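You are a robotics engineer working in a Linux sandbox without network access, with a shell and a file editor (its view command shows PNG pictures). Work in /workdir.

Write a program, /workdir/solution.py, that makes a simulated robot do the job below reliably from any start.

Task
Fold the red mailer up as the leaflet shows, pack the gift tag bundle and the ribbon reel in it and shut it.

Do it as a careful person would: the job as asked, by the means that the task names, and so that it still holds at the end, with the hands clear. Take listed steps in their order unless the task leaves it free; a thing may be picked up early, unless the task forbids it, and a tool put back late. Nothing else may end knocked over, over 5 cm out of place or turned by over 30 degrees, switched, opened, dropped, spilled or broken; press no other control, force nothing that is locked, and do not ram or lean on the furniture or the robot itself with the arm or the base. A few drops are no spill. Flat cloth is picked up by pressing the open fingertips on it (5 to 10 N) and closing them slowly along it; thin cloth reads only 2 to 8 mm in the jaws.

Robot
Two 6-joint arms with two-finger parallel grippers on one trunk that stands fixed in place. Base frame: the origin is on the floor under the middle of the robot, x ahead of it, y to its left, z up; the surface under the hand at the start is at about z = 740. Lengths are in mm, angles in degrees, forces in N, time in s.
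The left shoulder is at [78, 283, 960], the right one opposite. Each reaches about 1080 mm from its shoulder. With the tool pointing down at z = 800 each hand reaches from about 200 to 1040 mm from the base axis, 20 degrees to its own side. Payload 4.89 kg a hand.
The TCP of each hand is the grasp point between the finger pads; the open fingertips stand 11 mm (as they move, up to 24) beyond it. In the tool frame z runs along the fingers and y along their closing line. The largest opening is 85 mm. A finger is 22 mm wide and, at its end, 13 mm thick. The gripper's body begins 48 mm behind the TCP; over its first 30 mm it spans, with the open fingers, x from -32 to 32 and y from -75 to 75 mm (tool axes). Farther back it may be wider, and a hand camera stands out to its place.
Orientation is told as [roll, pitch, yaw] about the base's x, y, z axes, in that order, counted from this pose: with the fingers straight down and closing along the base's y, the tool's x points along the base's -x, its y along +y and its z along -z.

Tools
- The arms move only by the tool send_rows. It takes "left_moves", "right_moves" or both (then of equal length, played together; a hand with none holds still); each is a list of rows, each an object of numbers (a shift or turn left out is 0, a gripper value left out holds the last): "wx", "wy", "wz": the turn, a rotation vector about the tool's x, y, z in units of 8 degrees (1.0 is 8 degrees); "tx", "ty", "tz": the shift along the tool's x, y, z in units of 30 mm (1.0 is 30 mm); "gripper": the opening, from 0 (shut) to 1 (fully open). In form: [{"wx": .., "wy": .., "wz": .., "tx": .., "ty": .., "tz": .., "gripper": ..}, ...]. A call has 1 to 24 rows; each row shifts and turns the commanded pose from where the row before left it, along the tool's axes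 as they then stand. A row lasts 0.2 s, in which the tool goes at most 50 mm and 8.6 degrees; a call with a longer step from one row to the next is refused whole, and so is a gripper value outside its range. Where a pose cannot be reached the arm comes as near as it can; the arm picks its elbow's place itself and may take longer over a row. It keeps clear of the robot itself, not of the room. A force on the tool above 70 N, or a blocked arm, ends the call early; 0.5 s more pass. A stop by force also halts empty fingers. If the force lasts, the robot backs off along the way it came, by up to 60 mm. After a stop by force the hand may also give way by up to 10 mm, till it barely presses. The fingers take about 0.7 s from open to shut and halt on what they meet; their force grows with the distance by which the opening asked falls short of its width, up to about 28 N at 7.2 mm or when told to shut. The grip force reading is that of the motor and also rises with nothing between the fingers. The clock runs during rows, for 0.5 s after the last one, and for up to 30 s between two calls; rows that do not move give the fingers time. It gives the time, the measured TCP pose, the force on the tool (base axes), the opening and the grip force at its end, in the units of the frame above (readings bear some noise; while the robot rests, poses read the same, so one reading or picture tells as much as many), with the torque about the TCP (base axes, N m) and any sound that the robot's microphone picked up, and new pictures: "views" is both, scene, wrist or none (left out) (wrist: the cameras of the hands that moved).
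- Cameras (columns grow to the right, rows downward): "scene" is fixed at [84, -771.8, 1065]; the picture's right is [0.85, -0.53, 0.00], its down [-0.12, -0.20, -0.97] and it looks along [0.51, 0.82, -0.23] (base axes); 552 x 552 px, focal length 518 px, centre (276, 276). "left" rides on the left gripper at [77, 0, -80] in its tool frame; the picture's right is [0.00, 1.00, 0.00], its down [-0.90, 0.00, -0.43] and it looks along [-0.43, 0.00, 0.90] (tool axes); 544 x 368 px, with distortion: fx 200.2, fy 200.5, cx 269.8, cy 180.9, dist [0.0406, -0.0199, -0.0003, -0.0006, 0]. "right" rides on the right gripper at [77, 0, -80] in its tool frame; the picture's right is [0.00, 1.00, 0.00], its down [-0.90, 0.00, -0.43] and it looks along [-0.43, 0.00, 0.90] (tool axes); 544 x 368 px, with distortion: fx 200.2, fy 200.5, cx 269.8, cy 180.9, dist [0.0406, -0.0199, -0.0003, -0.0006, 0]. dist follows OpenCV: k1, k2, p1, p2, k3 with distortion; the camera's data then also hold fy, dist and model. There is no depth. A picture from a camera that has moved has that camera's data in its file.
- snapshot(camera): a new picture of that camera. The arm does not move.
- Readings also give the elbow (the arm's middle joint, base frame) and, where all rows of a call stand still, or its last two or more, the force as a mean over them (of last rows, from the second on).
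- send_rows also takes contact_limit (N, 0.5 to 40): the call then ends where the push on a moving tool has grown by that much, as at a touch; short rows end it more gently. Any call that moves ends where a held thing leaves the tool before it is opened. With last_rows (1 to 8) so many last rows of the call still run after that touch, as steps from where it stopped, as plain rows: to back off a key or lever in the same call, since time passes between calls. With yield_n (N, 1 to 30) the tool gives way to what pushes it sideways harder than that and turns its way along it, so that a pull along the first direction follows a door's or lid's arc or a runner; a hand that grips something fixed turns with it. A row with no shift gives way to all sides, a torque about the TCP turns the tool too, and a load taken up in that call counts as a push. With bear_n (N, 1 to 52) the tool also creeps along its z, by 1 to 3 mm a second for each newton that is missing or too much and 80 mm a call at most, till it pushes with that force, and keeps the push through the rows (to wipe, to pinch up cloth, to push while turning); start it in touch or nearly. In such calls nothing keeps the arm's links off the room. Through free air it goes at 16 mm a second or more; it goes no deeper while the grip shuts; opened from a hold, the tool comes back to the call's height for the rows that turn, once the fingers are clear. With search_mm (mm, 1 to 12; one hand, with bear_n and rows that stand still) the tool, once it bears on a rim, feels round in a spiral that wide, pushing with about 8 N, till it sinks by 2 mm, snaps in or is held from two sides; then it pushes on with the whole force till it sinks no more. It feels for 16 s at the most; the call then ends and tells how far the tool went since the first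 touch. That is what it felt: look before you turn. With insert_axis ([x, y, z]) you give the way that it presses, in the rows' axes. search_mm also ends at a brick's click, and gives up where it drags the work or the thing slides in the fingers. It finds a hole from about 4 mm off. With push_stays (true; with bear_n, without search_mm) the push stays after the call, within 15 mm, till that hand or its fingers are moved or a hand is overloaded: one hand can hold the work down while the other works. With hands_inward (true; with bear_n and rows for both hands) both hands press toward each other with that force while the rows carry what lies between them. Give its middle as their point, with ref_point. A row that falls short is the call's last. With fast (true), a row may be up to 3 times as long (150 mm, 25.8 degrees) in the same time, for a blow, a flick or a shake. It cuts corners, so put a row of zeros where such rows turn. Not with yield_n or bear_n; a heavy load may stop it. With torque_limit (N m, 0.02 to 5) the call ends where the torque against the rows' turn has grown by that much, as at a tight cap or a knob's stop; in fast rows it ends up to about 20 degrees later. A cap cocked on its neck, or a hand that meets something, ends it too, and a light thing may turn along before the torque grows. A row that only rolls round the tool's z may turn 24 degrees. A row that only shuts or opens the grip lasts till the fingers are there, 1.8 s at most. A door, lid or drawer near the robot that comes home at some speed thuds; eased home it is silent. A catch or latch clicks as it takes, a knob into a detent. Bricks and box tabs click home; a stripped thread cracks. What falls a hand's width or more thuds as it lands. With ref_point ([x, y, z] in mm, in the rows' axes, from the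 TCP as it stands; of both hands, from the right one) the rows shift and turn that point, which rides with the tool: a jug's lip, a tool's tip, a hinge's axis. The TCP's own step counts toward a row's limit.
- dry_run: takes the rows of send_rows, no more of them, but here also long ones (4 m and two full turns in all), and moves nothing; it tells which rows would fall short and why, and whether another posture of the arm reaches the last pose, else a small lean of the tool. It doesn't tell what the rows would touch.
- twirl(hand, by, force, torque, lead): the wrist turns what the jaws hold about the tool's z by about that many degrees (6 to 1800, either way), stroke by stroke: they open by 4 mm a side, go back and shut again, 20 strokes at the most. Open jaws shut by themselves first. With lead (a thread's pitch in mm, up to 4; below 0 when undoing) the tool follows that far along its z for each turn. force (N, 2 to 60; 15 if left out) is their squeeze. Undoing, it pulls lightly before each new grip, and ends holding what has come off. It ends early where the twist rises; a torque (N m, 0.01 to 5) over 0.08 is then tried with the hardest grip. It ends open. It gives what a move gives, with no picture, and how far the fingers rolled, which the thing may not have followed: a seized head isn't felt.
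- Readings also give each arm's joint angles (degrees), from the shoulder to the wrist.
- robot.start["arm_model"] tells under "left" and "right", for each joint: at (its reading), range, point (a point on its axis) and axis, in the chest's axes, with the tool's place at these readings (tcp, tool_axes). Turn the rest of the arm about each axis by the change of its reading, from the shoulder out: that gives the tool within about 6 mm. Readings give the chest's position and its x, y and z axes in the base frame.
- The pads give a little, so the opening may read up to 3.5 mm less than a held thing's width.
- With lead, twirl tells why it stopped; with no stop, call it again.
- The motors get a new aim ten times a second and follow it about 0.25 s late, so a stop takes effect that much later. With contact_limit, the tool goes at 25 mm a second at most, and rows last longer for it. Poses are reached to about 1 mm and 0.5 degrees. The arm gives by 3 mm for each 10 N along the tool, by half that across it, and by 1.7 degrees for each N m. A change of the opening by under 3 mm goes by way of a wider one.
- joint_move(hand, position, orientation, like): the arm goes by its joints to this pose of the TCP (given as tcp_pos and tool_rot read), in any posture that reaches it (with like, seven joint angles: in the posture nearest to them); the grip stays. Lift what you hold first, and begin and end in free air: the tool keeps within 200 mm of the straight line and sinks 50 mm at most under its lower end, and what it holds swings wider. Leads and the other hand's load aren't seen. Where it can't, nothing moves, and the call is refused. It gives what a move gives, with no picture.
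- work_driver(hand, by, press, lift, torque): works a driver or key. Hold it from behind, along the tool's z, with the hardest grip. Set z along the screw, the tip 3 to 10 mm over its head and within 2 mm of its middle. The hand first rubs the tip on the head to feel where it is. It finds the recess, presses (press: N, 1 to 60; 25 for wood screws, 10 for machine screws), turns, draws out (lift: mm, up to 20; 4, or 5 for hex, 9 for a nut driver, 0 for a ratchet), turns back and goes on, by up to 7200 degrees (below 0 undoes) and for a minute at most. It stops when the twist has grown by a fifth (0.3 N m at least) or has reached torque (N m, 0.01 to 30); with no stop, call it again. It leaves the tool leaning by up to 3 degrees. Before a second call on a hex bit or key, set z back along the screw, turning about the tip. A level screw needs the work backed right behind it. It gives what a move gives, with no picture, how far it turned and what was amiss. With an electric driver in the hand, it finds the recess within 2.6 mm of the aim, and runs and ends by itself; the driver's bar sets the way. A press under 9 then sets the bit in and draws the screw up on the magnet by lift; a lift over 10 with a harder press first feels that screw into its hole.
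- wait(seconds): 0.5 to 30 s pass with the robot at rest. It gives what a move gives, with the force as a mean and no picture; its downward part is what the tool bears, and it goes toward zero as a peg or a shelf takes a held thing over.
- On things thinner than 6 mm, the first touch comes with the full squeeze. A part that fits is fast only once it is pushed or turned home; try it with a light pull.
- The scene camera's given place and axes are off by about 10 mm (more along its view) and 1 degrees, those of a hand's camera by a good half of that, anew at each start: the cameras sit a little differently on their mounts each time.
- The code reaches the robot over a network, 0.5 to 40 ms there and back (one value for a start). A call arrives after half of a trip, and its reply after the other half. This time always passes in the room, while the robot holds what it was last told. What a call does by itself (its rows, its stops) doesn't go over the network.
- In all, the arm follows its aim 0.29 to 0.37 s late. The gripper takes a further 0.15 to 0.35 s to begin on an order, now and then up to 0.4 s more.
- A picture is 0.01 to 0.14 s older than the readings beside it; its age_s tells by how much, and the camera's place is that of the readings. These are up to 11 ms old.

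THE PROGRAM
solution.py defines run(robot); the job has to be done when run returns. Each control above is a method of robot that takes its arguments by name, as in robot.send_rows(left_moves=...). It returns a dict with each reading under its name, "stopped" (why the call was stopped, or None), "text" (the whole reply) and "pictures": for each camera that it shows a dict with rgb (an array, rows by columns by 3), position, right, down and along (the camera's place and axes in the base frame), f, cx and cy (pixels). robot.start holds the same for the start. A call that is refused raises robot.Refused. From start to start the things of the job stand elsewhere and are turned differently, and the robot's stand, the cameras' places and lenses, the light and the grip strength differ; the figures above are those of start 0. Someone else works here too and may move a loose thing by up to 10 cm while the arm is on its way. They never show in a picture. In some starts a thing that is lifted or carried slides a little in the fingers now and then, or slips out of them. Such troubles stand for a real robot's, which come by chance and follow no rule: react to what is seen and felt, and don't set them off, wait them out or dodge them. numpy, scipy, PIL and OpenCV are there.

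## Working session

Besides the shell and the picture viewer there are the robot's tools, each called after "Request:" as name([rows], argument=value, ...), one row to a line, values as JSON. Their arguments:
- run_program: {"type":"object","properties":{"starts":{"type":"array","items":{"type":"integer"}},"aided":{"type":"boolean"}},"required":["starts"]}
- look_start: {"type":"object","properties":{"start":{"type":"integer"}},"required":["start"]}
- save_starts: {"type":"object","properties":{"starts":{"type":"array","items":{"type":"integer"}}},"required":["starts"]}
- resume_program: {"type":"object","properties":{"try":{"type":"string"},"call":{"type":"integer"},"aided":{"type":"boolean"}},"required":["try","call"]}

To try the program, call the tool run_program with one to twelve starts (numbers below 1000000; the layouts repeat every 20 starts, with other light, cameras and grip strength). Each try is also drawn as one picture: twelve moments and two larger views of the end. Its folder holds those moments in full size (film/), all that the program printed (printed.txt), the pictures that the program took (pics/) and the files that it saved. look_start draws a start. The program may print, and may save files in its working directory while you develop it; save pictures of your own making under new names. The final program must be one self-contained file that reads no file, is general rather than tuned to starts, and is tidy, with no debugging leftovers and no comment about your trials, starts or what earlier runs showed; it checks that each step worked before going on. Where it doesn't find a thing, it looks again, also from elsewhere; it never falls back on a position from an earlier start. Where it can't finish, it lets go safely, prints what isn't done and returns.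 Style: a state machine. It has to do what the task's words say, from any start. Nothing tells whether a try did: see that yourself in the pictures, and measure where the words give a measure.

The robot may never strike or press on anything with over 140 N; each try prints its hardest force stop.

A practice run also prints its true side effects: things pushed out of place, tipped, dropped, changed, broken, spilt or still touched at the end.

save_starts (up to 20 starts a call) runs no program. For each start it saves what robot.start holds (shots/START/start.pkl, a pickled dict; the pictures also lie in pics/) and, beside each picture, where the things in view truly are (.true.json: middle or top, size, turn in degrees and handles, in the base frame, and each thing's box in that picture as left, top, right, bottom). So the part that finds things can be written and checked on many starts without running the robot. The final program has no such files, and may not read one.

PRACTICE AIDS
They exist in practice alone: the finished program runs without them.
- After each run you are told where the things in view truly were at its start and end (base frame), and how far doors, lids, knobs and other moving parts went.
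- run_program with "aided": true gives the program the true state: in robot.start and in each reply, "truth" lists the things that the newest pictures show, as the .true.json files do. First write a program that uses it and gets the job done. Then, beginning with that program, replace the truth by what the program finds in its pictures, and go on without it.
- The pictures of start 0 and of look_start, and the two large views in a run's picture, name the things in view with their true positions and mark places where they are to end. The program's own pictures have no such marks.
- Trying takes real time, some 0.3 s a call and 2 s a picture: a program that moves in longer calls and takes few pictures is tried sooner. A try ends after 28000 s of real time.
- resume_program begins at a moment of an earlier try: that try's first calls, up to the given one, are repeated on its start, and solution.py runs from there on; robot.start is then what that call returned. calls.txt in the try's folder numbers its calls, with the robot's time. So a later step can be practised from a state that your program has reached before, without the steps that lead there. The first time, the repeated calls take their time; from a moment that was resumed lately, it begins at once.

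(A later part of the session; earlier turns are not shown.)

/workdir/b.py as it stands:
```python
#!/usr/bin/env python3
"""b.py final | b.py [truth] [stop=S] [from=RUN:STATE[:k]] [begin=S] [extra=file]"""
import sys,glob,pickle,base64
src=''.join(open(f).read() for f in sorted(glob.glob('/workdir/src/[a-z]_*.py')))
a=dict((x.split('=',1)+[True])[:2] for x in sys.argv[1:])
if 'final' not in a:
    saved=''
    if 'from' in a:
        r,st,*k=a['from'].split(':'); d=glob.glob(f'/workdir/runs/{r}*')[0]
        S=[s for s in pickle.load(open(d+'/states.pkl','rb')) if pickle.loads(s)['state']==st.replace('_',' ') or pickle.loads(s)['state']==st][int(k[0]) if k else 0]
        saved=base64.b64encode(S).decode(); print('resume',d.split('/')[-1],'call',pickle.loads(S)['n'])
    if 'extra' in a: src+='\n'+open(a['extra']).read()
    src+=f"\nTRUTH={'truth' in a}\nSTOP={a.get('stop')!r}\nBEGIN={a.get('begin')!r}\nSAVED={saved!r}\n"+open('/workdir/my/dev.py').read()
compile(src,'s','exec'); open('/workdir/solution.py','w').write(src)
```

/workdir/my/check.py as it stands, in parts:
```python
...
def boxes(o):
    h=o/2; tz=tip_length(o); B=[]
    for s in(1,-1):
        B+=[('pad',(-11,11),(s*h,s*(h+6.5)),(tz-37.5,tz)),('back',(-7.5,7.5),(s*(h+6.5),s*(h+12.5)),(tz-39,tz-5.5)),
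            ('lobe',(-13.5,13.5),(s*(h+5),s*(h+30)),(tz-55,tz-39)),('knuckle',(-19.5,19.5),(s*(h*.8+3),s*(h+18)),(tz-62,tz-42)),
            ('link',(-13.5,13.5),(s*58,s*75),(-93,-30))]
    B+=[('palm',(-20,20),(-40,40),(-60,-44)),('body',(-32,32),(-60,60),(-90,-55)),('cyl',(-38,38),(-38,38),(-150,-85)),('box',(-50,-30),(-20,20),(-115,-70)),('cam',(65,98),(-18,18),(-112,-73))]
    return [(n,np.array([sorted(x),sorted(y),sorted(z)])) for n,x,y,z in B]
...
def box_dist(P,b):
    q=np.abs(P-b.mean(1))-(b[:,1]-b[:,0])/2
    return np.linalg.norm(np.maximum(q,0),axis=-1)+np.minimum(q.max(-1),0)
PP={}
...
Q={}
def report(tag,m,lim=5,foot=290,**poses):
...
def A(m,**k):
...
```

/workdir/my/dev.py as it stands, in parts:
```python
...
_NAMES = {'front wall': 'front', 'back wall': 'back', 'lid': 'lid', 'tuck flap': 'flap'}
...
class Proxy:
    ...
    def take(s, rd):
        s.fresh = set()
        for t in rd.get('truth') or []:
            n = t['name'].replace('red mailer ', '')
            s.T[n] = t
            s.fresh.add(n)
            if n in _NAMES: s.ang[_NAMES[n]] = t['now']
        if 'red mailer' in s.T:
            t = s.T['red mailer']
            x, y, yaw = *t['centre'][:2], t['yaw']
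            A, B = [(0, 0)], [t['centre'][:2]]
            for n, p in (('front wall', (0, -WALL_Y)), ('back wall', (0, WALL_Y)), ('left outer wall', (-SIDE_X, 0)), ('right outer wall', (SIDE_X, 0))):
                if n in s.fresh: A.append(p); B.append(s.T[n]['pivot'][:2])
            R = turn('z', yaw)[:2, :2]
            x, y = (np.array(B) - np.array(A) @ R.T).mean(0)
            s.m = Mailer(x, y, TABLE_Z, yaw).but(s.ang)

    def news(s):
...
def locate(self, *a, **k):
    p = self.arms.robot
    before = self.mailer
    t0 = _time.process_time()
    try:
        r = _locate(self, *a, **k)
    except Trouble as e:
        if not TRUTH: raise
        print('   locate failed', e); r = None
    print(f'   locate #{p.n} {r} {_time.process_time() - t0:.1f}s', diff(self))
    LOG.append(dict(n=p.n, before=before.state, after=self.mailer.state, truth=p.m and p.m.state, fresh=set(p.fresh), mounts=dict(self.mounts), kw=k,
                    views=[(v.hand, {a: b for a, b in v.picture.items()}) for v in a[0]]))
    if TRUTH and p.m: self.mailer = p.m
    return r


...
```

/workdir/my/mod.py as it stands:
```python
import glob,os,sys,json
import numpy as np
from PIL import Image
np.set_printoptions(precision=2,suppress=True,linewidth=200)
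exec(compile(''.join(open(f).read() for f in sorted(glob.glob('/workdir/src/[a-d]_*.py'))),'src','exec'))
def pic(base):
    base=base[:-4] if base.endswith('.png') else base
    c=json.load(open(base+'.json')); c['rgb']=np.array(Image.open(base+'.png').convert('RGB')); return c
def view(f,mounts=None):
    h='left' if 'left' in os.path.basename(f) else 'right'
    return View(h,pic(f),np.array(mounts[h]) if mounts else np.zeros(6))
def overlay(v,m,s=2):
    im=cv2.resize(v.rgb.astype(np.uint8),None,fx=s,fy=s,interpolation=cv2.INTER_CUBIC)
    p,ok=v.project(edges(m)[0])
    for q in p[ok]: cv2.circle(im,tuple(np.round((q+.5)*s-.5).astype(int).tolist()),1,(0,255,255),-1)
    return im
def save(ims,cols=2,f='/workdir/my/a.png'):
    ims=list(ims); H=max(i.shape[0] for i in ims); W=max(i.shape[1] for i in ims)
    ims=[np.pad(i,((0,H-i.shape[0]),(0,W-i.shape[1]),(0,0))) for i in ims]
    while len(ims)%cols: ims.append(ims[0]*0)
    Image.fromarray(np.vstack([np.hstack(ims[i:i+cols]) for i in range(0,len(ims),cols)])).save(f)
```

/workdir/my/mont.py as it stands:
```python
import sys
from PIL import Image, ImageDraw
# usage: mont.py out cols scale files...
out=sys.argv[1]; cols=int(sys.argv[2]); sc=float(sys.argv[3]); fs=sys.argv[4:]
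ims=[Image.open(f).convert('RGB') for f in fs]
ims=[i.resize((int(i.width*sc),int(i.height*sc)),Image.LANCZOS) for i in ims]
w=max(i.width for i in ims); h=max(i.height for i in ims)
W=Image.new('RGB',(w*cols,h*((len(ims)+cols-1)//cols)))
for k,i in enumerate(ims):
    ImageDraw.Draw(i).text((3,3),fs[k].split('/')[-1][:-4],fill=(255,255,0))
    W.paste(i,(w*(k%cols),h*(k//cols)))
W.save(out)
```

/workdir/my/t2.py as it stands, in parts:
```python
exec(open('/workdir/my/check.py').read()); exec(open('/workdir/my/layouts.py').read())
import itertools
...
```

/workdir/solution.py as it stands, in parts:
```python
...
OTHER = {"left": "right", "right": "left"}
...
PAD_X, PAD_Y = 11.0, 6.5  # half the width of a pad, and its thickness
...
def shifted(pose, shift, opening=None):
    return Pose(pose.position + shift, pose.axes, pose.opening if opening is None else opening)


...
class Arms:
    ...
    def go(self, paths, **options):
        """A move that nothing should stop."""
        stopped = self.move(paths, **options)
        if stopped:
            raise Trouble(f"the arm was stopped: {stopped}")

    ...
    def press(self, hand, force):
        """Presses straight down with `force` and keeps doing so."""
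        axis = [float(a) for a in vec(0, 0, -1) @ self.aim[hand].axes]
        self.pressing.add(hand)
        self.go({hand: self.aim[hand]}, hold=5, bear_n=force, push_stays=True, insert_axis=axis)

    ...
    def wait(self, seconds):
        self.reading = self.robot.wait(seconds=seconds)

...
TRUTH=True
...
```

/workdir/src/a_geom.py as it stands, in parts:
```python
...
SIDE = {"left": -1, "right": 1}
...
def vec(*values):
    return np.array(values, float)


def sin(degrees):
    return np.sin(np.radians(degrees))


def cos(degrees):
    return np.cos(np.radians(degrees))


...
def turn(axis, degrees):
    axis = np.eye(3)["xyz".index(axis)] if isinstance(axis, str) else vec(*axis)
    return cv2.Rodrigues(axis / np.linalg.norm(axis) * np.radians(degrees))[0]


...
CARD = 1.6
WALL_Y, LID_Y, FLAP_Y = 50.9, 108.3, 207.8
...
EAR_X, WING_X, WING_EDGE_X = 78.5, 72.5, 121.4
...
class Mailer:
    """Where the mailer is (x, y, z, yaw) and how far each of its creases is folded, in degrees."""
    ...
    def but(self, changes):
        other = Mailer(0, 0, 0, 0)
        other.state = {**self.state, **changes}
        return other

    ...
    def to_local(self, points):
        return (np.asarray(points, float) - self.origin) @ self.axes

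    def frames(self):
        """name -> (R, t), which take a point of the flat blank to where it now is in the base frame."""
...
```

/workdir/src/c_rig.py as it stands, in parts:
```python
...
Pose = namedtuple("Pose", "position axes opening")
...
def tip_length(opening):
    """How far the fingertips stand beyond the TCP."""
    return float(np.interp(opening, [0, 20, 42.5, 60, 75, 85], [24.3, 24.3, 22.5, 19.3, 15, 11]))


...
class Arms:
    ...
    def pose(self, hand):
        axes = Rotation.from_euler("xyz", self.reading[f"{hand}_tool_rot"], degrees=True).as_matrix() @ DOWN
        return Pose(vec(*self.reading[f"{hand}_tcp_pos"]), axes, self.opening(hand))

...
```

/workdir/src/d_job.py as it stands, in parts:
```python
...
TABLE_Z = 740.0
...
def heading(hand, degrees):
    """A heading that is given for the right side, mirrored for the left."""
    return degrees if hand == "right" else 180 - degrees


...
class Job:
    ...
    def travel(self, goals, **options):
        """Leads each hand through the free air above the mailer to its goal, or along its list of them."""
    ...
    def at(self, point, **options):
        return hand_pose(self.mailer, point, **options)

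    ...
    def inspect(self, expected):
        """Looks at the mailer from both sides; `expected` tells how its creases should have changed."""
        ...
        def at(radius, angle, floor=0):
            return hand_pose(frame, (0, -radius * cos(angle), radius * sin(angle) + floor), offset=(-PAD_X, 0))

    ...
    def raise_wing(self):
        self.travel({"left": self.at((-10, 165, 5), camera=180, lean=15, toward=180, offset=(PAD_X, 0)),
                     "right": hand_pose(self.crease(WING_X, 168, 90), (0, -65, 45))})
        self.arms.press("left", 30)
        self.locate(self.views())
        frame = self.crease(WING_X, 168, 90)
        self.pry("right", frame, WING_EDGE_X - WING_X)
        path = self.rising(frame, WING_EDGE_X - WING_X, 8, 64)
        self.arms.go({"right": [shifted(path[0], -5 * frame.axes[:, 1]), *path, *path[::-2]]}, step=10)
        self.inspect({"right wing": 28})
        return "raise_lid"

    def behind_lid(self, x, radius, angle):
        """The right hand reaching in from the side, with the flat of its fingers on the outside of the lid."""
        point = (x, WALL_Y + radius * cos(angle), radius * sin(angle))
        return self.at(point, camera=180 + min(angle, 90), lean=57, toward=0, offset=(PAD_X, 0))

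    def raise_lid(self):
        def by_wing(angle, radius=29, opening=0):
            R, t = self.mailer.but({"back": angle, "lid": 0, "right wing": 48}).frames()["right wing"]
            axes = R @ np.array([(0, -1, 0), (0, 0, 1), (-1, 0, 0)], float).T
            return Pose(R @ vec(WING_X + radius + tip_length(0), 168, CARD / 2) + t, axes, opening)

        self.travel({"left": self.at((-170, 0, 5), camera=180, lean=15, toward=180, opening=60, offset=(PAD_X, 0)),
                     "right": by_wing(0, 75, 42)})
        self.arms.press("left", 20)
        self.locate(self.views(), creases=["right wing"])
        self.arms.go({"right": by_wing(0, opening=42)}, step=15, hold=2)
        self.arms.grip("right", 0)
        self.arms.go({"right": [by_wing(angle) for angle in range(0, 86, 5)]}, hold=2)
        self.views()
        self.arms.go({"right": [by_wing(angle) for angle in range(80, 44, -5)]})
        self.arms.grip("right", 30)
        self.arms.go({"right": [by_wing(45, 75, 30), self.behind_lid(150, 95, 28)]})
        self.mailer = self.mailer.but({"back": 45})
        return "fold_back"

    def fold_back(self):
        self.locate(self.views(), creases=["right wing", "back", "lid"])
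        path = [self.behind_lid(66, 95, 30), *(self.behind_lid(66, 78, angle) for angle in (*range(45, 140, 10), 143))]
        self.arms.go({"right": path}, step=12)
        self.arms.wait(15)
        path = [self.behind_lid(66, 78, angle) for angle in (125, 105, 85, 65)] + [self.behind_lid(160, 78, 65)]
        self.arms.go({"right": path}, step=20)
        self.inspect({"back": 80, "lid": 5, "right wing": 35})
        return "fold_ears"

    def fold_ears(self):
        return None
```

```bash
cd /workdir; python3 - <<'EOF'
s=open('src/d_job.py').read()
s=s.replace('''"right wing": 48}).frames()["right wing"]
            axes = R @ np.array([(0, -1, 0), (0, 0, 1), (-1, 0, 0)], float).T
            return Pose(R @ vec(WING_X + radius + tip_length(0), 168, CARD / 2) + t, axes, opening)
''','''"right wing": 52}).frames()["right wing"]
            axes = R @ turn("z", 22) @ np.array([(0, -1, 0), (0, 0, 1), (-1, 0, 0)], float).T
            return Pose(R @ vec(WING_X + radius, 163, CARD / 2) + t - axes[:, 2] * tip_length(0), axes, opening)
''').replace('0, 75, 42','0, 75, 46').replace('opening=42','opening=46').replace('radius=29','radius=31').replace('range(0, 86, 5)','range(0, 81, 5)').replace('range(80, 44, -5)','range(75, 39, -5)').replace('by_wing(45, 75, 30)','by_wing(40, 75, 30)').replace('"back": 45','"back": 40').replace("behind_lid(150, 95, 28)","behind_lid(150, 105, 22)")
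s=s.replace('''[self.behind_lid(66, 95, 30), *(self.behind_lid(66, 78, angle) for angle in (*range(45, 140, 10), 143))]''','''[self.behind_lid(66, np.interp(angle, (60, 100), (105, 78)), angle) for angle in (*range(22, 140, 10), 143)]''')
open('src/d_job.py','w').write(s)
EOF
./b.py truth from=016:raise_lid; python3 - <<'EOF'
exec(open('/workdir/my/check.py').read())
m=Mailer(515,0,740,-90).but({'front':85}); hp=hand_pose
def by_wing(angle, radius=31, opening=0):
    R, t = m.but({"back": angle, "lid": 0, "right wing": 52}).frames()["right wing"]
    axes = R @ turn("z", 22) @ np.array([(0, -1, 0), (0, 0, 1), (-1, 0, 0)], float).T
    return Pose(R @ vec(WING_X + radius, 163, CARD / 2) + t - axes[:, 2] * tip_length(0), axes, opening)
H=hp(m,(-170,0,2),camera=180,lean=15,toward=180,opening=60,offset=(11,0))
for r in(75,50,31): report('in',A(m,R_wing=26),lim=12,left=H,right=by_wing(0,r,46))
for a in(0,30,60,80): report(f'{a}',A(m,R_wing=52,back=a),lim=12,left=H,right=by_wing(a)); print(Q['right'])
EOF
```

```text
resume 016_start17 call 57
in: [L pad:L_inner=1 pad:table=2 back:L_inner=7 back:table=8 pad:L_top=8] [R ]
in: [L pad:L_inner=1 pad:table=2 back:L_inner=7 back:table=8 pad:L_top=8] [R pad:R_wing=4]
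in: [L pad:L_inner=1 pad:table=2 back:L_inner=7 back:table=8 pad:L_top=8] [R pad:R_wing=1 pad:table=6 back:table=7 back:R_wing=7]
0: [L pad:L_inner=1 pad:table=2 back:L_inner=7 back:table=8 pad:L_top=8] [R pad:R_wing=-1 back:R_wing=6]
[  3.36  49.33  77.49 101.85  53.72 -12.6 ]
30: [L pad:L_inner=1 pad:table=2 back:L_inner=7 back:table=8 pad:L_top=8] [R pad:R_wing=-1 back:R_wing=6]
[  4.15  32.67 105.36 143.75  55.5  -11.28]
60: [L pad:L_inner=1 pad:table=2 back:L_inner=7 back:table=8 pad:L_top=8] [R pad:R_wing=-1 back:R_wing=6]
[  5.65  28.17 128.41 192.5   58.39 -10.74]
80: [L pad:L_inner=1 pad:table=2 back:L_inner=7 back:table=8 pad:L_top=8] [R pad:R_wing=-1 back:R_wing=6]
[  7.21  37.79 137.92 231.2   61.04 -11.35]
```

Request:
resume_program(try="016_start17", call=57, aided=true)

```text
start 17: the program ran to its end; ended at 172 s after 23 calls; force stops 0; side effects: none; picture: runs/020_start17/film.png
truly, at the start (base frame, mm): red mailer middle [630.0, -1.0, 741.0], turned -81.0 degrees; gift tag bundle middle [768.0, 221.0, 748.0], turned 45.0 degrees; red mailer inside top [634.0, 0.0, 742.0], turned -81.0 degrees; ribbon reel middle [583.0, -248.0, 749.0], turned 157.0 degrees; red mailer left inner wall middle [604.0, 167.0, 741.0], turned to -0.0 degrees (shut 90.0, open 0.0); red mailer right inner wall middle [655.0, -170.0, 741.0], turned to -0.0 degrees (shut 90.0, open 0.0); red mailer left wall top middle [608.0, 138.0, 741.0], turned to -0.0 degrees (shut 90.0, open 0.0); red mailer right wall top middle [651.0, -140.0, 741.0], turned to -0.0 degrees (shut 90.0, open 0.0); red mailer left outer wall middle [613.0, 107.0, 741.0], turned to -0.0 degrees (shut 90.0, open 0.0); red mailer right outer wall middle [646.0,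 -109.0, 741.0], turned to -0.0 degrees (shut 90.0, open 0.0); red mailer left back ear middle [691.0, 110.0, 741.0], turned to 0.0 degrees (shut 90.0, open 0.0); red mailer left front ear middle [537.0, 87.0, 741.0], turned to -0.0 degrees (shut 90.0, open 0.0); red mailer right back ear middle [722.0, -89.0, 741.0], turned to 0.0 degrees (shut 90.0, open 0.0); red mailer right front ear middle [568.0, -112.0, 741.0], turned to -0.0 degrees (shut 90.0, open 0.0); red mailer left lid wing middle [773.0, 115.0, 741.0], turned to 0.0 degrees (shut 90.0, open 0.0); red mailer right lid wing middle [801.0, -70.0, 741.0], turned to 0.0 degrees (shut 90.0, open 0.0)
truly, at the end (base frame, mm): red mailer middle [511.0, 0.0, 741.0], turned -92.0 degrees; gift tag bundle middle [506.0, 330.0, 748.0], turned 0.0 degrees; red mailer inside top [515.0, 0.0, 742.0], turned -92.0 degrees; ribbon reel middle [507.0, -310.0, 749.0], turned 157.0 degrees; red mailer right lid wing middle [559.0, -94.0, 849.0], turned to 22.1 degrees (shut 90.0, open 0.0); red mailer tuck flap middle [574.0, -2.0, 923.0], turned to 0.3 degrees (shut 90.0, open 0.0); red mailer left lid wing middle [572.0, 92.0, 849.0], turned to 0.9 degrees (shut 90.0, open 0.0); red mailer lid middle [570.0, -2.0, 848.0], turned to 1.4 degrees (shut 90.0, open 0.0); red mailer left back ear middle [568.0, 99.0, 768.0], turned to -1.1 degrees (shut 90.0, open 0.0); red mailer right back ear middle [562.0, -102.0, 768.0], turned to -1.1 degrees (shut 90.0, open 0.0); red mailer left front ear middle [460.0, 102.0, 768.0], turned to -0.3 degrees (shut 90.0, open 0.0); red mailer right front ear middle [454.0, -99.0, 768.0], turned to -0.3 degrees (shut 90.0, open 0.0); red mailer left wall top middle [516.0, 140.0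, 741.0], turned to -0.7 degrees (shut 90.0, open 0.0); red mailer left outer wall middle [515.0, 109.0, 741.0], turned to 0.0 degrees (shut 90.0, open 0.0); red mailer right wall top middle [507.0, -140.0, 741.0], turned to 0.1 degrees (shut 90.0, open 0.0); red mailer right outer wall middle [508.0, -110.0, 741.0], turned to 0.0 degrees (shut 90.0, open 0.0)
truly, parts that move: red mailer left inner wall turns from 90 (shut) to 0 (open) degrees: -0 at the start, -0 to 2 on the way, 0.6 at the end; red mailer right inner wall turns from 90 (shut) to 0 (open) degrees: -0 at the start, -0 to 0.1 on the way, 0.1 at the end; red mailer left wall top turns from 90 (shut) to 0 (open) degrees: -0 at the start, -0.7 to 1.4 on the way, -0.7 at the end; red mailer right wall top turns from 90 (shut) to 0 (open) degrees: -0 at the start, -0.1 to 0.1 on the way, 0.1 at the end; red mailer left outer wall turns from 90 (shut) to 0 (open) degrees: -0 at the start, -3.1 to 1.6 on the way, 0 at the end; red mailer right outer wall turns from 90 (shut) to 0 (open) degrees: -0 at the start, -0 to 0.1 on the way, 0 at the end; red mailer left back ear turns from 90 (shut) to 0 (open) degrees: 0 at the start, -8 to 0.6 on the way, -1.1 at the end; red mailer left front ear turns from 90 (shut) to 0 (open) degrees: -0 at the start, -0.3 to -0 on the way, -0.3 at the end
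== raise_lid at call 57
#58 120s travel<raise_lid L(-160,-3,7.5)o60 R(121,162,63.3)o46
#59 122s press<raise_lid L(-160,-2,3.9)o62 F(0.7,-1.9,16.6)
   locate #61 326 0.4s err(-0.9,0.4,-0.0) RW:22/26
#62 124s raise_lid R(92,163,26.7)o46
#63 126s grip<raise_lid R(89,162,24.7)o2 F(-1.7,-0.1,0.0) RW=50 M[516, 0, 743, -90, 1]
#64 131s raise_lid R(90,56,115.4)o2 LI=2 LO=-3 lid=6 M[511, 0, 744, -92, 0]
#67 133s raise_lid R(89,125,91.8)o2 F(0.1,-2.4,0.0) back=34 M[513, 0, 747, -91, 2]
#68 134s grip<raise_lid R(90,126,92.9)o30 LO=2 RW=32 back=36 lid=2 M[513, 0, 744, -91, 2]
#69 138s raise_lid R(153,158,30.4)o0 LO=-0 RW=26 M[513, 0, 741, -91, 0]
== fold_back at call 69
   locate #71 221 0.3s err(-0.2,-0.7,-0.6) back:31/36
#72 144s fold_back R(66,40,74.3)o0 F(1.0,1.0,0.6) back=108 lid=4
#73 146s fold_back R(67,3,49.4)o0 F(3.8,2.4,3.5) LBE=-4 RBE=-4 RW=23 lid=7 M[511, 0, 741, -92, 0]
#74 161s wait<fold_back L(-161,-3,3.9)o62 F(-0.7,-2.0,21.2) R(67,2,48.7)o0 F(3.0,1.1,1.9) LBE=-8 RBE=-8
#75 164s fold_back R(162,99,67.2)o0 LBE=-1 RBE=-1 front=84
#76 166s ease_off<travel L(-162,-4,7.3)o60 STOP:stopped in row 4 (left hand): the held thing left the tool; the commanded pose is now the measured one
#77 167s ease_off<travel L(-160,-2,15.2)o60
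#78 172s travel<inspect L(-124,7,242.5)o85 R(127,18,244.4)o85 lid=1
   locate #80 420 0.3s err(-0.8,-2.3,0.4) back:82/108
== fold_ears at call 80
TRUE LBE=-1 RBE=-1 RW=22 front=84 back=108 lid=1
```

```bash
cd /workdir; ls runs/020_start17/pics/*.png | tail -3; python3 my/mont.py my/a.png 3 0.8 $(ls runs/020_start17/pics/*.png | tail -2) $(ls runs/020_start17/film/*.png | tail -1)
```

```text
runs/020_start17/pics/093_right.png
runs/020_start17/pics/104_left.png
runs/020_start17/pics/105_right.png
```

View /workdir/my/a.png

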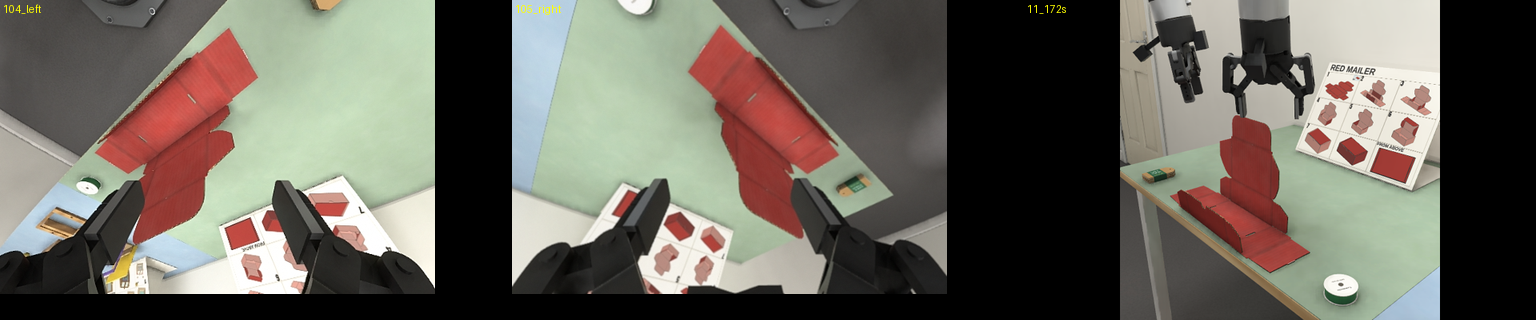

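```bash
cd /workdir; python3 - <<'EOF'
s=open('my/dev.py').read()
s=s.replace('''            s.m = Mailer(x, y, TABLE_Z, yaw).but(s.ang)
''','''            f = Mailer(x, y, TABLE_Z, yaw)
            for part, key, y0, z0 in (('lid', 'back', WALL_Y, .8), ('left back ear', 'back', WALL_Y, .8), ('right back ear', 'back', WALL_Y, .8), ('left front ear', 'front', -WALL_Y, .8), ('right front ear', 'front', -WALL_Y, .8)):
                if part in s.fresh and key + ' wall' not in s.fresh:
                    ax = vec(*s.T[part]['axis']) @ f.axes
                    q = f.to_local(s.T[part]['pivot'])
                    if part == 'lid': s.ang[key] = np.degrees(np.arctan2(q[2] - z0, q[1] - y0))
                    else:
                        ax = ax * (1 if 'left' in part else -1)
                        s.ang[key] = np.degrees(np.arctan2(ax[2] * np.sign(y0), ax[1]))
                    s.fresh.add(key + ' wall')
            s.m = f.but(s.ang)
''')
s=s.replace('''    if TRUTH and p.m: self.mailer = p.m
''','''    if TRUTH and p.m: self.mailer = p.m.but({k: self.mailer[k] for n, k in _NAMES.items() if n not in p.fresh})
''')
open('my/dev.py','w').write(s)
EOF
cat >> my/check.py <<'EOF'
def pushed(pose,m,name,start,stop=180):
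    "least angle >= start of the panel at which it is clear of the hand"
    B=boxes(pose.opening)
    for a in np.arange(start,stop,1.):
        R,t=m.but({name:a}).frames()[name]; P=(PP[name]@R.T+t-pose.position)@pose.axes
        d=[(box_dist(P,b).min(),k,box_dist(P,b).argmin()) for k,b in B]
        if min(d)[0]>.6: return a,min(d)[1],m.to_local(PP[name][min(d)[2]]@R.T+t).round()
    return stop,'',None
EOF
python3 - <<'EOF'
exec(open('/workdir/my/check.py').read())
m=Mailer(515,0,740,-90).but({'front':87,'back':86,'right wing':24}); hp=hand_pose
def ear(hand,k,a):
    s=SIDE[hand]; d=vec(s*cos(a),-k*sin(a)); t=vec(-s*sin(a),-k*cos(a))
    p=vec(s*EAR_X,k*WALL_Y)+ (30 if k<0 else 27)*d-13.5*t
    if k<0: return hp(m,(*p,8))
    way=heading(hand,-min(max(a,0),90)); lean=np.interp(a,(30,100),(36,20))
    return hp(m,(*p,10),camera=way,lean=lean,toward=way)
for hand in ('right','left'):
  for k,n in((-1,'front'),(1,'back')):
    if hand=='left' and k<0: continue
    name=f'{hand} {n} ear'; cur=0
    for a in (-15,0,20,40,60,80,100,120,140,155):
        P=ear(hand,k,a); cur,w,at=pushed(P,m,name,cur)
        report(f'{n} {a}->{cur} {w} {at}',m.but({name:cur}),lim=8,**{hand:P})
    m=m.but({name:88})
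EOF
```

```text
front -15->16.0 knuckle [ 86. -52.  56.]: [R knuckle:R_front_ear=-0 lobe:front=4 lobe:R_front_ear=4 link:front=5 knuckle:front=7]
front 0->180  None: [R lobe:front=-1 lobe:R_front_ear=-1 link:front=3 pad:R_outer=6]
front 20->180  None: [R lobe:front=2 lobe:R_front_ear=2 link:front=3 pad:R_outer=6 link:R_front_ear=7]
front 40->180  None: [R lobe:front=1 lobe:R_front_ear=1 link:front=3 pad:R_outer=6 link:R_front_ear=8]
front 60->180  None: [R pad:R_outer=6 lobe:R_front_ear=7 lobe:front=7]
front 80->180  None: [R pad:R_outer=6]
front 100->180  None: [R pad:base=6 pad:R_outer=6]
front 120->180  None: [R pad:base=6 pad:R_outer=6]
front 140->180  None: [R pad:base=6]
front 155->180  None: [R pad:base=6 knuckle:R_front_ear=7 knuckle:front=7]
back -15->17.0 lobe [121.  41.  43.]: [R lobe:R_back_ear=0 pad:table=4]
back 0->17.0 lobe [123.  40.  41.]: [R lobe:R_back_ear=2 pad:table=4 box:R_wing=6 pad:R_outer=6 back:R_back_ear=6 knuckle:R_back_ear=7]
back 20->24.0 back [118.  36.  44.]: [R back:R_back_ear=0 box:R_wing=1 lobe:R_back_ear=1 pad:R_outer=2 pad:table=4 knuckle:R_back_ear=4]
back 40->43.0 back [110.  24.  45.]: [R box:R_wing=-0 back:R_back_ear=0 link:R_front_ear=1 lobe:R_back_ear=1 pad:R_outer=2 pad:table=4]
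back 60->62.0 back [98. 17. 46.]: [R box:R_wing=-1 back:R_back_ear=0 lobe:R_back_ear=1 pad:R_outer=3 knuckle:R_back_ear=4 link:R_front_ear=4]
back 80->81.0 lobe [84. 20. 50.]: [R lobe:R_front_ear=-1 lobe:R_back_ear=0 back:R_back_ear=0 box:R_wing=3 knuckle:R_back_ear=3 knuckle:R_front_ear=3]
back 100->100.0 lobe [73. 22. 51.]: [R knuckle:R_front_ear=-2 lobe:R_back_ear=-0 back:R_back_ear=0 lobe:R_front_ear=1 knuckle:R_back_ear=2 pad:R_front_ear=4]
back 120->120.0 back [64. 26. 19.]: [R knuckle:R_front_ear=-1 back:R_back_ear=0 lobe:R_front_ear=1 pad:R_back_ear=2 lobe:R_back_ear=3 pad:R_front_ear=3]
back 140->136.0 back [53. 28. 19.]: [R knuckle:R_front_ear=-2 back:R_back_ear=-0 pad:R_back_ear=0 lobe:R_front_ear=2 pad:base=5 lobe:R_back_ear=5]
back 155->151.0 pad [54. 38. 14.]: [R pad:R_back_ear=0 back:R_back_ear=2 knuckle:R_front_ear=2 pad:base=5 lobe:R_front_ear=6 pad:table=6]
back -15->17.0 lobe [-121.   41.   43.]: [L box:L_wing=-5 lobe:L_back_ear=0 pad:table=4 body:L_wing=4]
back 0->17.0 lobe [-123.   40.   41.]: [L box:L_wing=-1 lobe:L_back_ear=2 pad:table=4 pad:L_outer=6 back:L_back_ear=6 knuckle:L_back_ear=7]
back 20->24.0 back [-118.   36.   44.]: [L back:L_back_ear=0 lobe:L_back_ear=1 pad:L_outer=2 pad:table=4 box:L_wing=4 knuckle:L_back_ear=4]
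back 40->43.0 back [-110.   24.   45.]: [L back:L_back_ear=0 lobe:L_back_ear=1 pad:L_outer=2 pad:table=4 knuckle:L_back_ear=4 pad:L_back_ear=6]
back 60->62.0 back [-98.  17.  46.]: [L back:L_back_ear=0 lobe:L_back_ear=1 pad:L_outer=3 knuckle:L_back_ear=4 pad:table=5 pad:L_back_ear=6]
back 80->81.0 lobe [-84.  20.  50.]: [L lobe:L_back_ear=0 back:L_back_ear=0 knuckle:L_back_ear=3 pad:L_outer=4 pad:table=5 pad:L_back_ear=6]
back 100->100.0 lobe [-73.  22.  51.]: [L lobe:L_back_ear=-0 back:L_back_ear=-0 knuckle:L_back_ear=2 pad:L_outer=5 pad:base=5 pad:L_back_ear=5]
back 120->118.0 back [-64.  24.  17.]: [L back:L_back_ear=-0 pad:L_back_ear=2 lobe:L_back_ear=2 knuckle:L_back_ear=4 pad:L_outer=5 pad:base=5]
back 140->137.0 back [-53.  29.  19.]: [L back:L_back_ear=0 pad:L_back_ear=0 pad:base=5 lobe:L_back_ear=6 pad:table=6 knuckle:L_back_ear=7]
back 155->152.0 pad [-53.  38.  14.]: [L pad:L_back_ear=0 back:L_back_ear=2 pad:base=5 pad:table=6]
```

```bash
cd /workdir; python3 - <<'EOF'
exec(open('/workdir/my/check.py').read())
m=Mailer(515,0,740,-90).but({'front':87,'back':86,'right wing':24}); hp=hand_pose
def ear(hand,k,a):
    s=SIDE[hand]; d=vec(s*cos(a),-k*sin(a)); t=vec(-s*sin(a),-k*cos(a))
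    p=vec(s*EAR_X,k*WALL_Y)+ (30 if k<0 else np.interp(a,(30,90),(33,27)))*d-13.5*t
    if k<0: return hp(m,(*p,20))
    way=heading(hand,-min(max(a,0),90)); lean=np.interp(a,(40,100),(42,20))
    return hp(m,(*p,np.interp(a,(30,80),(12,19))),camera=way,lean=lean,toward=way)
for hand in ('right','left'):
  for k,n in((1,'back'),(-1,'front')):
    if hand=='left' and k<0: continue
    name=f'{hand} {n} ear'; cur=0
    for a in (-35,-15,0,20,40,60,80,100,120,140,158)[:11 if hand=='right' else 5]:
        P=ear(hand,k,a); cur,w,at=pushed(P,m,name,cur)
        report(f'{n} {a}->{cur} {w} {at}',m.but({name:cur}),lim=6,**{hand:P})
    m=m.but({name:88})
EOF
```

```text
back -35->5.0 lobe [120.  50.  44.]: [R lobe:R_back_ear=0 pad:table=5]
back -15->5.0 lobe [125.  50.  41.]: [R lobe:R_back_ear=5 pad:table=5]
back 0->5.0 back [111.  50.  23.]: [R back:R_back_ear=2 pad:table=5]
back 20->23.0 back [122.  35.  37.]: [R back:R_back_ear=0 pad:R_outer=3 pad:table=5 pad:R_back_ear=6]
back 40->42.0 back [113.  22.  40.]: [R back:R_back_ear=-0 link:R_front_ear=1 pad:R_outer=4 pad:R_back_ear=6]
back 60->62.0 back [99. 16. 45.]: [R back:R_back_ear=0]
back 80->81.0 back [84. 17. 48.]: [R back:R_back_ear=0]
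back 100->100.0 back [74. 26. 27.]: [R back:R_back_ear=0 pad:R_back_ear=5]
back 120->120.0 back [64. 27. 27.]: [R back:R_back_ear=0 pad:R_back_ear=3]
back 140->136.0 back [53. 28. 27.]: [R back:R_back_ear=-0 pad:R_back_ear=0]
back 158->154.0 pad [52. 39. 23.]: [R pad:R_back_ear=0 back:R_back_ear=2]
front -35->0.0 knuckle [ 78. -54.  56.]: [R ]
front -15->0.0 lobe [ 78. -54.  56.]: [R lobe:front=4 lobe:R_front_ear=4 knuckle:R_front_ear=5]
front 0->3.0 pad [102. -52.  54.]: [R pad:R_front_ear=0 lobe:front=0 lobe:R_front_ear=2 back:R_front_ear=3 knuckle:R_front_ear=6]
front 20->25.0 pad [104. -42.  52.]: [R pad:R_front_ear=0 back:R_front_ear=1 lobe:R_front_ear=2 lobe:front=2 knuckle:R_front_ear=6]
front 40->47.0 back [ 97. -34.  53.]: [R back:R_front_ear=0 lobe:front=1 lobe:R_front_ear=2 pad:R_front_ear=2 knuckle:R_front_ear=5]
front 60->66.0 back [ 92. -24.  48.]: [R back:R_front_ear=0 lobe:R_front_ear=2 pad:R_front_ear=4 knuckle:R_front_ear=5]
front 80->82.0 back [ 84. -16.  46.]: [R back:R_front_ear=-0 lobe:R_front_ear=2 knuckle:R_front_ear=5 pad:R_front_ear=5]
front 100->101.0 back [ 73. -26.  50.]: [R back:R_front_ear=0 lobe:R_front_ear=2 pad:R_front_ear=5 knuckle:R_front_ear=5]
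front 120->121.0 back [ 62. -26.  51.]: [R back:R_front_ear=-0 pad:R_front_ear=3 lobe:R_front_ear=4 knuckle:R_front_ear=5]
front 140->140.0 back [ 52. -30.  25.]: [R back:R_front_ear=0 pad:R_front_ear=1 lobe:R_front_ear=5 knuckle:R_front_ear=6]
front 158->156.0 pad [ 49. -39.  20.]: [R pad:R_front_ear=-0 back:R_front_ear=1 lobe:R_front_ear=5 knuckle:R_front_ear=6]
back -35->5.0 lobe [-120.   50.   44.]: [L lobe:L_back_ear=0 box:L_wing=2 pad:table=5]
back -15->5.0 lobe [-125.   50.   41.]: [L lobe:L_back_ear=5 pad:table=5]
back 0->5.0 back [-110.   50.   23.]: [L back:L_back_ear=2 pad:table=5]
back 20->23.0 back [-122.   35.   37.]: [L back:L_back_ear=0 pad:L_outer=3 pad:table=5 pad:L_back_ear=6]
back 40->42.0 back [-113.   22.   40.]: [L back:L_back_ear=-0 link:L_front_ear=1 pad:L_outer=4 pad:L_back_ear=6]
```

```bash
cd /workdir; python3 - <<'EOF'
s=open('src/d_job.py').read()
a=s.index('    def fold_ears')
s=s[:a]+'''    def on_side_flap(self, hand):
        way = heading(hand, 0)
        return self.at((170 * SIDE[hand], 0, 5), camera=way, lean=15, toward=way, opening=60, offset=(PAD_X, 0))

    def ear_pose(self, hand, end, angle):
        """The shut fingers behind an ear that is folded by `angle`; at the back they lean away from the lid."""
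        s, k = SIDE[hand], {"front": -1, "back": 1}[end]
        radius = 30 if end == "front" else np.interp(angle, (30, 90), (33, 27))
        x, y = EAR_X + radius * cos(angle) + 13.5 * sin(angle), WALL_Y - radius * sin(angle) + 13.5 * cos(angle)
        if end == "front":
            return self.at((s * x, k * y, 22))
        way = heading(hand, -np.clip(angle, 0, 90))
        point = (s * x, k * y, np.interp(angle, (20, 60), (12, 19)))
        return self.at(point, camera=way, lean=np.interp(angle, (40, 100), (42, 20)), toward=way)

    def fold_ear(self, hand, end):
        s = SIDE[hand]
        start = shifted(self.ear_pose(hand, end, 0), self.mailer.axes @ vec(0, 22 if end == "back" else -18, 0))
        self.travel({hand: [shifted(start, self.mailer.axes @ vec(40 * s, 0, 10)), start]})
        self.arms.go({hand: [self.ear_pose(hand, end, angle) for angle in range(0, 161, 10)]}, step=10)
        self.arms.wait(6)
        path = [self.ear_pose(hand, end, angle) for angle in (140, 115, 90, 70)]
        self.arms.go({hand: [*path, shifted(path[-1], -60 * path[-1].axes[:, 2])]}, step=20)

    def fold_ears(self):
        for hand in ("right", "left"):
            self.travel({OTHER[hand]: self.on_side_flap(OTHER[hand])})
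            self.arms.press(OTHER[hand], 20)
            for end in ("back", "front"):
                self.fold_ear(hand, end)
            self.inspect({f"{hand} {end} ear": 88 for end in ("back", "front")} | {"front": 85, "back": 83})
        return "roll_side"

    def roll_side(self):
        return None
'''
s=s.replace('self.at((-170, 0, 5), camera=180, lean=15, toward=180, opening=60, offset=(PAD_X, 0))','self.on_side_flap("left")')
open('src/d_job.py','w').write(s)
EOF
./b.py truth from=020:fold_ears; python3 - <<'EOF'
import pickle,base64,re
s=open('/workdir/solution.py').read()
b=re.search(r"SAVED='(.*)'",s).group(1); d=pickle.loads(base64.b64decode(b)); d['job']['mailer']['back']=83; d['ang']['back']=83
open('/workdir/solution.py','w').write(s.replace(b,base64.b64encode(pickle.dumps(d)).decode()))
EOF
```

```text
resume 020_start17 call 80
```

Request:
resume_program(try="020_start17", call=80, aided=true)

```text
start 17: the program ran to its end; ended at 271 s after 32 calls; force stops 0; side effects: none; picture: runs/021_start17/film.png
truly, at the start (base frame, mm): red mailer middle [630.0, -1.0, 741.0], turned -81.0 degrees; gift tag bundle middle [768.0, 221.0, 748.0], turned 45.0 degrees; red mailer inside top [634.0, 0.0, 742.0], turned -81.0 degrees; ribbon reel middle [583.0, -248.0, 749.0], turned 157.0 degrees; red mailer left inner wall middle [604.0, 167.0, 741.0], turned to -0.0 degrees (shut 90.0, open 0.0); red mailer right inner wall middle [655.0, -170.0, 741.0], turned to -0.0 degrees (shut 90.0, open 0.0); red mailer left wall top middle [608.0, 138.0, 741.0], turned to -0.0 degrees (shut 90.0, open 0.0); red mailer right wall top middle [651.0, -140.0, 741.0], turned to -0.0 degrees (shut 90.0, open 0.0); red mailer left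 outer wall middle [613.0, 107.0, 741.0], turned to -0.0 degrees (shut 90.0, open 0.0); red mailer right outer wall middle [646.0, -109.0, 741.0], turned to -0.0 degrees (shut 90.0, open 0.0); red mailer left back ear middle [691.0, 110.0, 741.0], turned to 0.0 degrees (shut 90.0, open 0.0); red mailer left front ear middle [537.0, 87.0, 741.0], turned to -0.0 degrees (shut 90.0, open 0.0); red mailer right back ear middle [722.0, -89.0, 741.0], turned to 0.0 degrees (shut 90.0, open 0.0); red mailer right front ear middle [568.0, -112.0, 741.0], turned to -0.0 degrees (shut 90.0, open 0.0); red mailer left lid wing middle [773.0, 115.0, 741.0], turned to 0.0 degrees (shut 90.0, open 0.0); red mailer right lid wing middle [801.0, -70.0, 741.0], turned to 0.0 degrees (shut 90.0, open 0.0)
truly, at the end (base frame, mm): red mailer middle [548.0, -1.0, 741.0], turned -93.0 degrees; gift tag bundle middle [506.0, 330.0, 748.0], turned 0.0 degrees; red mailer inside top [552.0, -1.0, 742.0], turned -93.0 degrees; ribbon reel middle [507.0, -310.0, 749.0], turned 157.0 degrees; red mailer right lid wing middle [617.0, -96.0, 847.0], turned to 22.1 degrees (shut 90.0, open 0.0); red mailer left lid wing middle [633.0, 89.0, 845.0], turned to 0.8 degrees (shut 90.0, open 0.0); red mailer tuck flap middle [649.0, -5.0, 916.0], turned to 0.3 degrees (shut 90.0, open 0.0); red mailer lid middle [629.0, -5.0, 844.0], turned to 0.9 degrees (shut 90.0, open 0.0); red mailer left front ear middle [501.0, 102.0, 768.0], turned to 2.3 degrees (shut 90.0, open 0.0); red mailer right back ear middle [582.0, -82.0, 773.0], turned to 87.7 degrees (shut 90.0, open 0.0); red mailer left back ear middle [589.0, 76.0, 773.0], turned to 89.8 degrees (shut 90.0, open 0.0); red mailer right front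 ear middle [491.0, -99.0, 768.0], turned to -1.1 degrees (shut 90.0, open 0.0); red mailer left wall top middle [555.0, 139.0, 741.0], turned to 0.9 degrees (shut 90.0, open 0.0); red mailer left outer wall middle [554.0, 109.0, 741.0], turned to 0.0 degrees (shut 90.0, open 0.0); red mailer left inner wall middle [556.0, 169.0, 742.0], turned to 1.2 degrees (shut 90.0, open 0.0); red mailer right outer wall middle [543.0, -110.0, 741.0], turned to 0.0 degrees (shut 90.0, open 0.0)
truly, parts that move: red mailer left inner wall turns from 90 (shut) to 0 (open) degrees: -0 at the start, -0 to 2 on the way, 1.2 at the end; red mailer right inner wall turns from 90 (shut) to 0 (open) degrees: -0 at the start, -0 to 1.2 on the way, 0.4 at the end; red mailer left wall top turns from 90 (shut) to 0 (open) degrees: -0 at the start, -0.7 to 1.4 on the way, 0.9 at the end; red mailer right wall top turns from 90 (shut) to 0 (open) degrees: -0 at the start, -0.7 to 1.2 on the way, -0.4 at the end; red mailer left outer wall turns from 90 (shut) to 0 (open) degrees: -0 at the start, -3.1 to 1.6 on the way, 0 at the end; red mailer right outer wall turns from 90 (shut) to 0 (open) degrees: -0 at the start, -0.1 to 0.1 on the way, 0 at the end; red mailer left back ear turns from 90 (shut) to 0 (open) degrees: 0 at the start, -8 to 153.1 on the way, 89.8 at the end; red mailer left front ear turns from 90 (shut) to 0 (open) degrees: -0 at the start, -1.2 to 2.3 on the way, 2.3 at the end
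== fold_ears at call 80
#81 176s travel<fold_ears L(-158,3,8.8)o60
#82 178s press<fold_ears L(-158,4,3.7)o62 F(-0.0,-2.0,15.7)
#83 182s travel<fold_ear R(111,84,11.7)o0
#84 187s fold_ear<fold_ears R(72,23,18.3)o0 RBE=127 back=77
#85 188s fold_ear<fold_ears R(60,30,18.8)o0 RBE=150 back=74
#86 195s wait<fold_ear L(-158,3,3.7)o62 F(2.0,-1.9,19.1) R(60,30,19.0)o0
#87 198s fold_ear<fold_ears R(114,1,70.1)o0 RBE=88
#88 202s travel<fold_ear R(110,-81,21.5)o0
#89 206s fold_ear<fold_ears R(54,-50,21.3)o0 front=123 M[529, 3, 741, -87, 0]
#90 212s wait<fold_ear L(-156,0,3.7)o62 F(-1.0,-0.7,19.7) R(54,-50,21.3)o0 F(-0.4,-1.1,0.8)
#91 214s fold_ear<fold_ears R(102,-53,82.1)o0 front=86
#92 216s ease_off<travel L(-156,-1,8.0)o60 STOP:stopped in row 4 (left hand): the held thing left the tool; the commanded pose is now the measured one
#93 217s ease_off<travel L(-155,1,15.6)o60
#94 221s travel<inspect L(-123,-1,242.8)o85 R(128,-13,242.6)o85
   locate #96 640 0.5s err(-0.9,0.0,0.2) RFE:89/1
#97 226s travel<fold_ears R(160,0,8.2)o60
#98 228s press<fold_ears R(159,1,3.9)o62 F(0.1,-2.5,15.7)
#99 232s travel<fold_ear L(-110,85,11.0)o0
#100 237s fold_ear<fold_ears L(-76,22,20.0)o0 LBE=120 back=77
#101 238s fold_ear<fold_ears L(-57,31,20.2)o0 LBE=153 back=74
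#102 245s wait<fold_ear L(-57,31,20.3)o0 R(160,0,4.0)o62 F(-2.3,-2.2,18.9)
#103 247s fold_ear<fold_ears L(-110,-1,71.7)o0 LBE=90
#104 252s travel<fold_ear L(-106,-83,24.0)o0
#105 256s fold_ear<fold_ears L(-56,-53,21.6)o0 F(-0.6,-1.3,0.9) front=116 M[549, -1, 741, -93, 0]
#106 262s wait<fold_ear L(-56,-53,21.6)o0 R(156,-2,3.6)o62 F(1.4,-0.4,19.3)
#107 264s fold_ear<fold_ears L(-102,-58,80.9)o0 LFE=2 front=86
#108 265s ease_off<travel R(157,-3,4.9)o60 STOP:stopped in row 3 (right hand): the held thing left the tool; the commanded pose is now the measured one
#109 267s ease_off<travel R(156,-1,14.3)o60
#110 271s travel<inspect L(-128,-16,240.6)o85 R(121,-4,243.1)o85
   locate #112 726 0.6s err(-0.7,0.1,0.2) LFE:79/2
== roll_side at call 112
TRUE LI=1 LBE=90 LFE=2 RBE=88 RFE=-1 RW=22 front=86 back=74
```

```bash
cd /workdir; python3 - <<'EOF'
exec(open('/workdir/my/check.py').read())
m=Mailer(515,0,740,-90).but({'front':87,'back':86,'right wing':24}); hp=hand_pose
def ear(hand,a):
    s=SIDE[hand]; r=np.interp(a,(40,110),(35,30)); g=np.interp(a,(90,140),(11,14))
    x,y=EAR_X+r*cos(a)+g*sin(a),WALL_Y-r*sin(a)+g*cos(a)
    way=heading(hand,np.interp(a,(0,50,90,130),(28,-15,-50,-80))); lean=np.interp(a,(30,90),(38,26))
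    cam=heading(hand,np.interp(a,(0,50,90,120),(0,-40,-80,-90)))
    return hp(m,(s*x,y,11),camera=cam,lean=lean,toward=way)
for hand in ('right','left'):
    name=f'{hand} back ear'; cur=0
    o=OTHER[hand]; w=heading(o,0)
    H=hp(m,(45*SIDE[o],-52,24),camera=w,lean=25,toward=w)
    for a in (0,15,30,45,60,75,90,105,120,140,158)[:11 if hand=='right' else 4]:
        P=ear(hand,a); cur,w_,at=pushed(P,m,name,cur)
        report(f'{a}->{cur} {w_} {at}',m.but({name:cur}),lim=6,**{hand:P},**({o:H} if a in(0,158) else {}))
    if hand=='right':
      for a in(0,90,158):
        P=hp(m,(EAR_X+30*cos(a)+13.5*sin(a),-(WALL_Y-30*sin(a)+13.5*cos(a)),22))
        report(f'front{a}',A(m,R_back_ear=88,R_front_ear=a),right=P,left=H)
EOF
```

```text
0->2.0 back [123.  50.  15.]: [R back:R_back_ear=-0 pad:table=3 pad:R_back_ear=4 pad:R_outer=6] [L pad:front=-3 knuckle:front=0 knuckle:L_front_ear=0 lobe:front=2 lobe:L_front_ear=4 back:front=4]
15->17.0 back [114.  41.  21.]: [R back:R_back_ear=0 pad:R_outer=2 pad:table=3 pad:R_back_ear=4]
30->32.0 back [108.  34.  24.]: [R back:R_back_ear=0 pad:R_outer=2 pad:table=3 pad:R_back_ear=4]
45->47.0 back [102.  27.  22.]: [R back:R_back_ear=0 pad:R_outer=2 pad:R_back_ear=4 pad:table=4 box:R_wing=5]
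60->62.0 back [95. 21. 22.]: [R back:R_back_ear=0 box:R_wing=2 pad:R_outer=3 pad:R_back_ear=4 pad:table=4]
75->77.0 back [86. 21. 22.]: [R back:R_back_ear=0 box:R_wing=1 pad:R_outer=3 pad:R_back_ear=3 pad:table=5]
90->91.0 back [78. 22. 22.]: [R back:R_back_ear=-0 box:R_wing=3 pad:R_back_ear=3 pad:R_outer=4 pad:table=5]
105->105.0 back [70. 21. 22.]: [R back:R_back_ear=0 pad:R_back_ear=2 pad:R_outer=4 pad:base=5 pad:table=5]
120->118.0 back [62. 21. 20.]: [R back:R_back_ear=0 pad:R_back_ear=2 pad:R_outer=4 pad:base=4 pad:table=6]
140->135.0 pad [57. 31. 17.]: [R pad:R_back_ear=0 back:R_back_ear=0 pad:base=4 pad:table=6]
158->153.0 pad [50. 37. 16.]: [R pad:R_back_ear=-0 back:R_back_ear=3 pad:base=4 pad:table=6] [L pad:front=-3 knuckle:front=0 knuckle:L_front_ear=0 lobe:front=2 lobe:L_front_ear=4 back:front=4] ARMS link/box=32
front0: [R pad:R_front_ear=-1 lobe:front=2 back:R_front_ear=2 lobe:R_front_ear=4] [L pad:front=-3 knuckle:front=0 knuckle:L_front_ear=0 lobe:front=2 lobe:L_front_ear=4 back:front=4]
front90: [R back:R_front_ear=0 lobe:R_front_ear=4] [L pad:front=-3 knuckle:front=0 knuckle:L_front_ear=0 lobe:front=2 lobe:L_front_ear=4 back:front=4]
front158: [R pad:R_front_ear=1 back:R_front_ear=2] [L pad:front=-3 knuckle:front=0 knuckle:L_front_ear=0 lobe:front=2 lobe:L_front_ear=4 back:front=4] ARMS link/box=21
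0->2.0 back [-123.   50.   15.]: [L back:L_back_ear=-0 pad:table=3 pad:L_back_ear=4 pad:L_outer=6] [R pad:front=-3 knuckle:front=0 knuckle:R_front_ear=0 lobe:front=2 lobe:R_front_ear=4 back:front=4]
15->17.0 back [-114.   41.   21.]: [L back:L_back_ear=0 pad:L_outer=2 pad:table=3 pad:L_back_ear=4]
30->32.0 back [-110.   33.   21.]: [L back:L_back_ear=0 pad:L_outer=2 pad:table=3 pad:L_back_ear=4]
45->47.0 back [-102.   27.   22.]: [L back:L_back_ear=0 pad:L_outer=2 pad:L_back_ear=4 pad:table=4]
```

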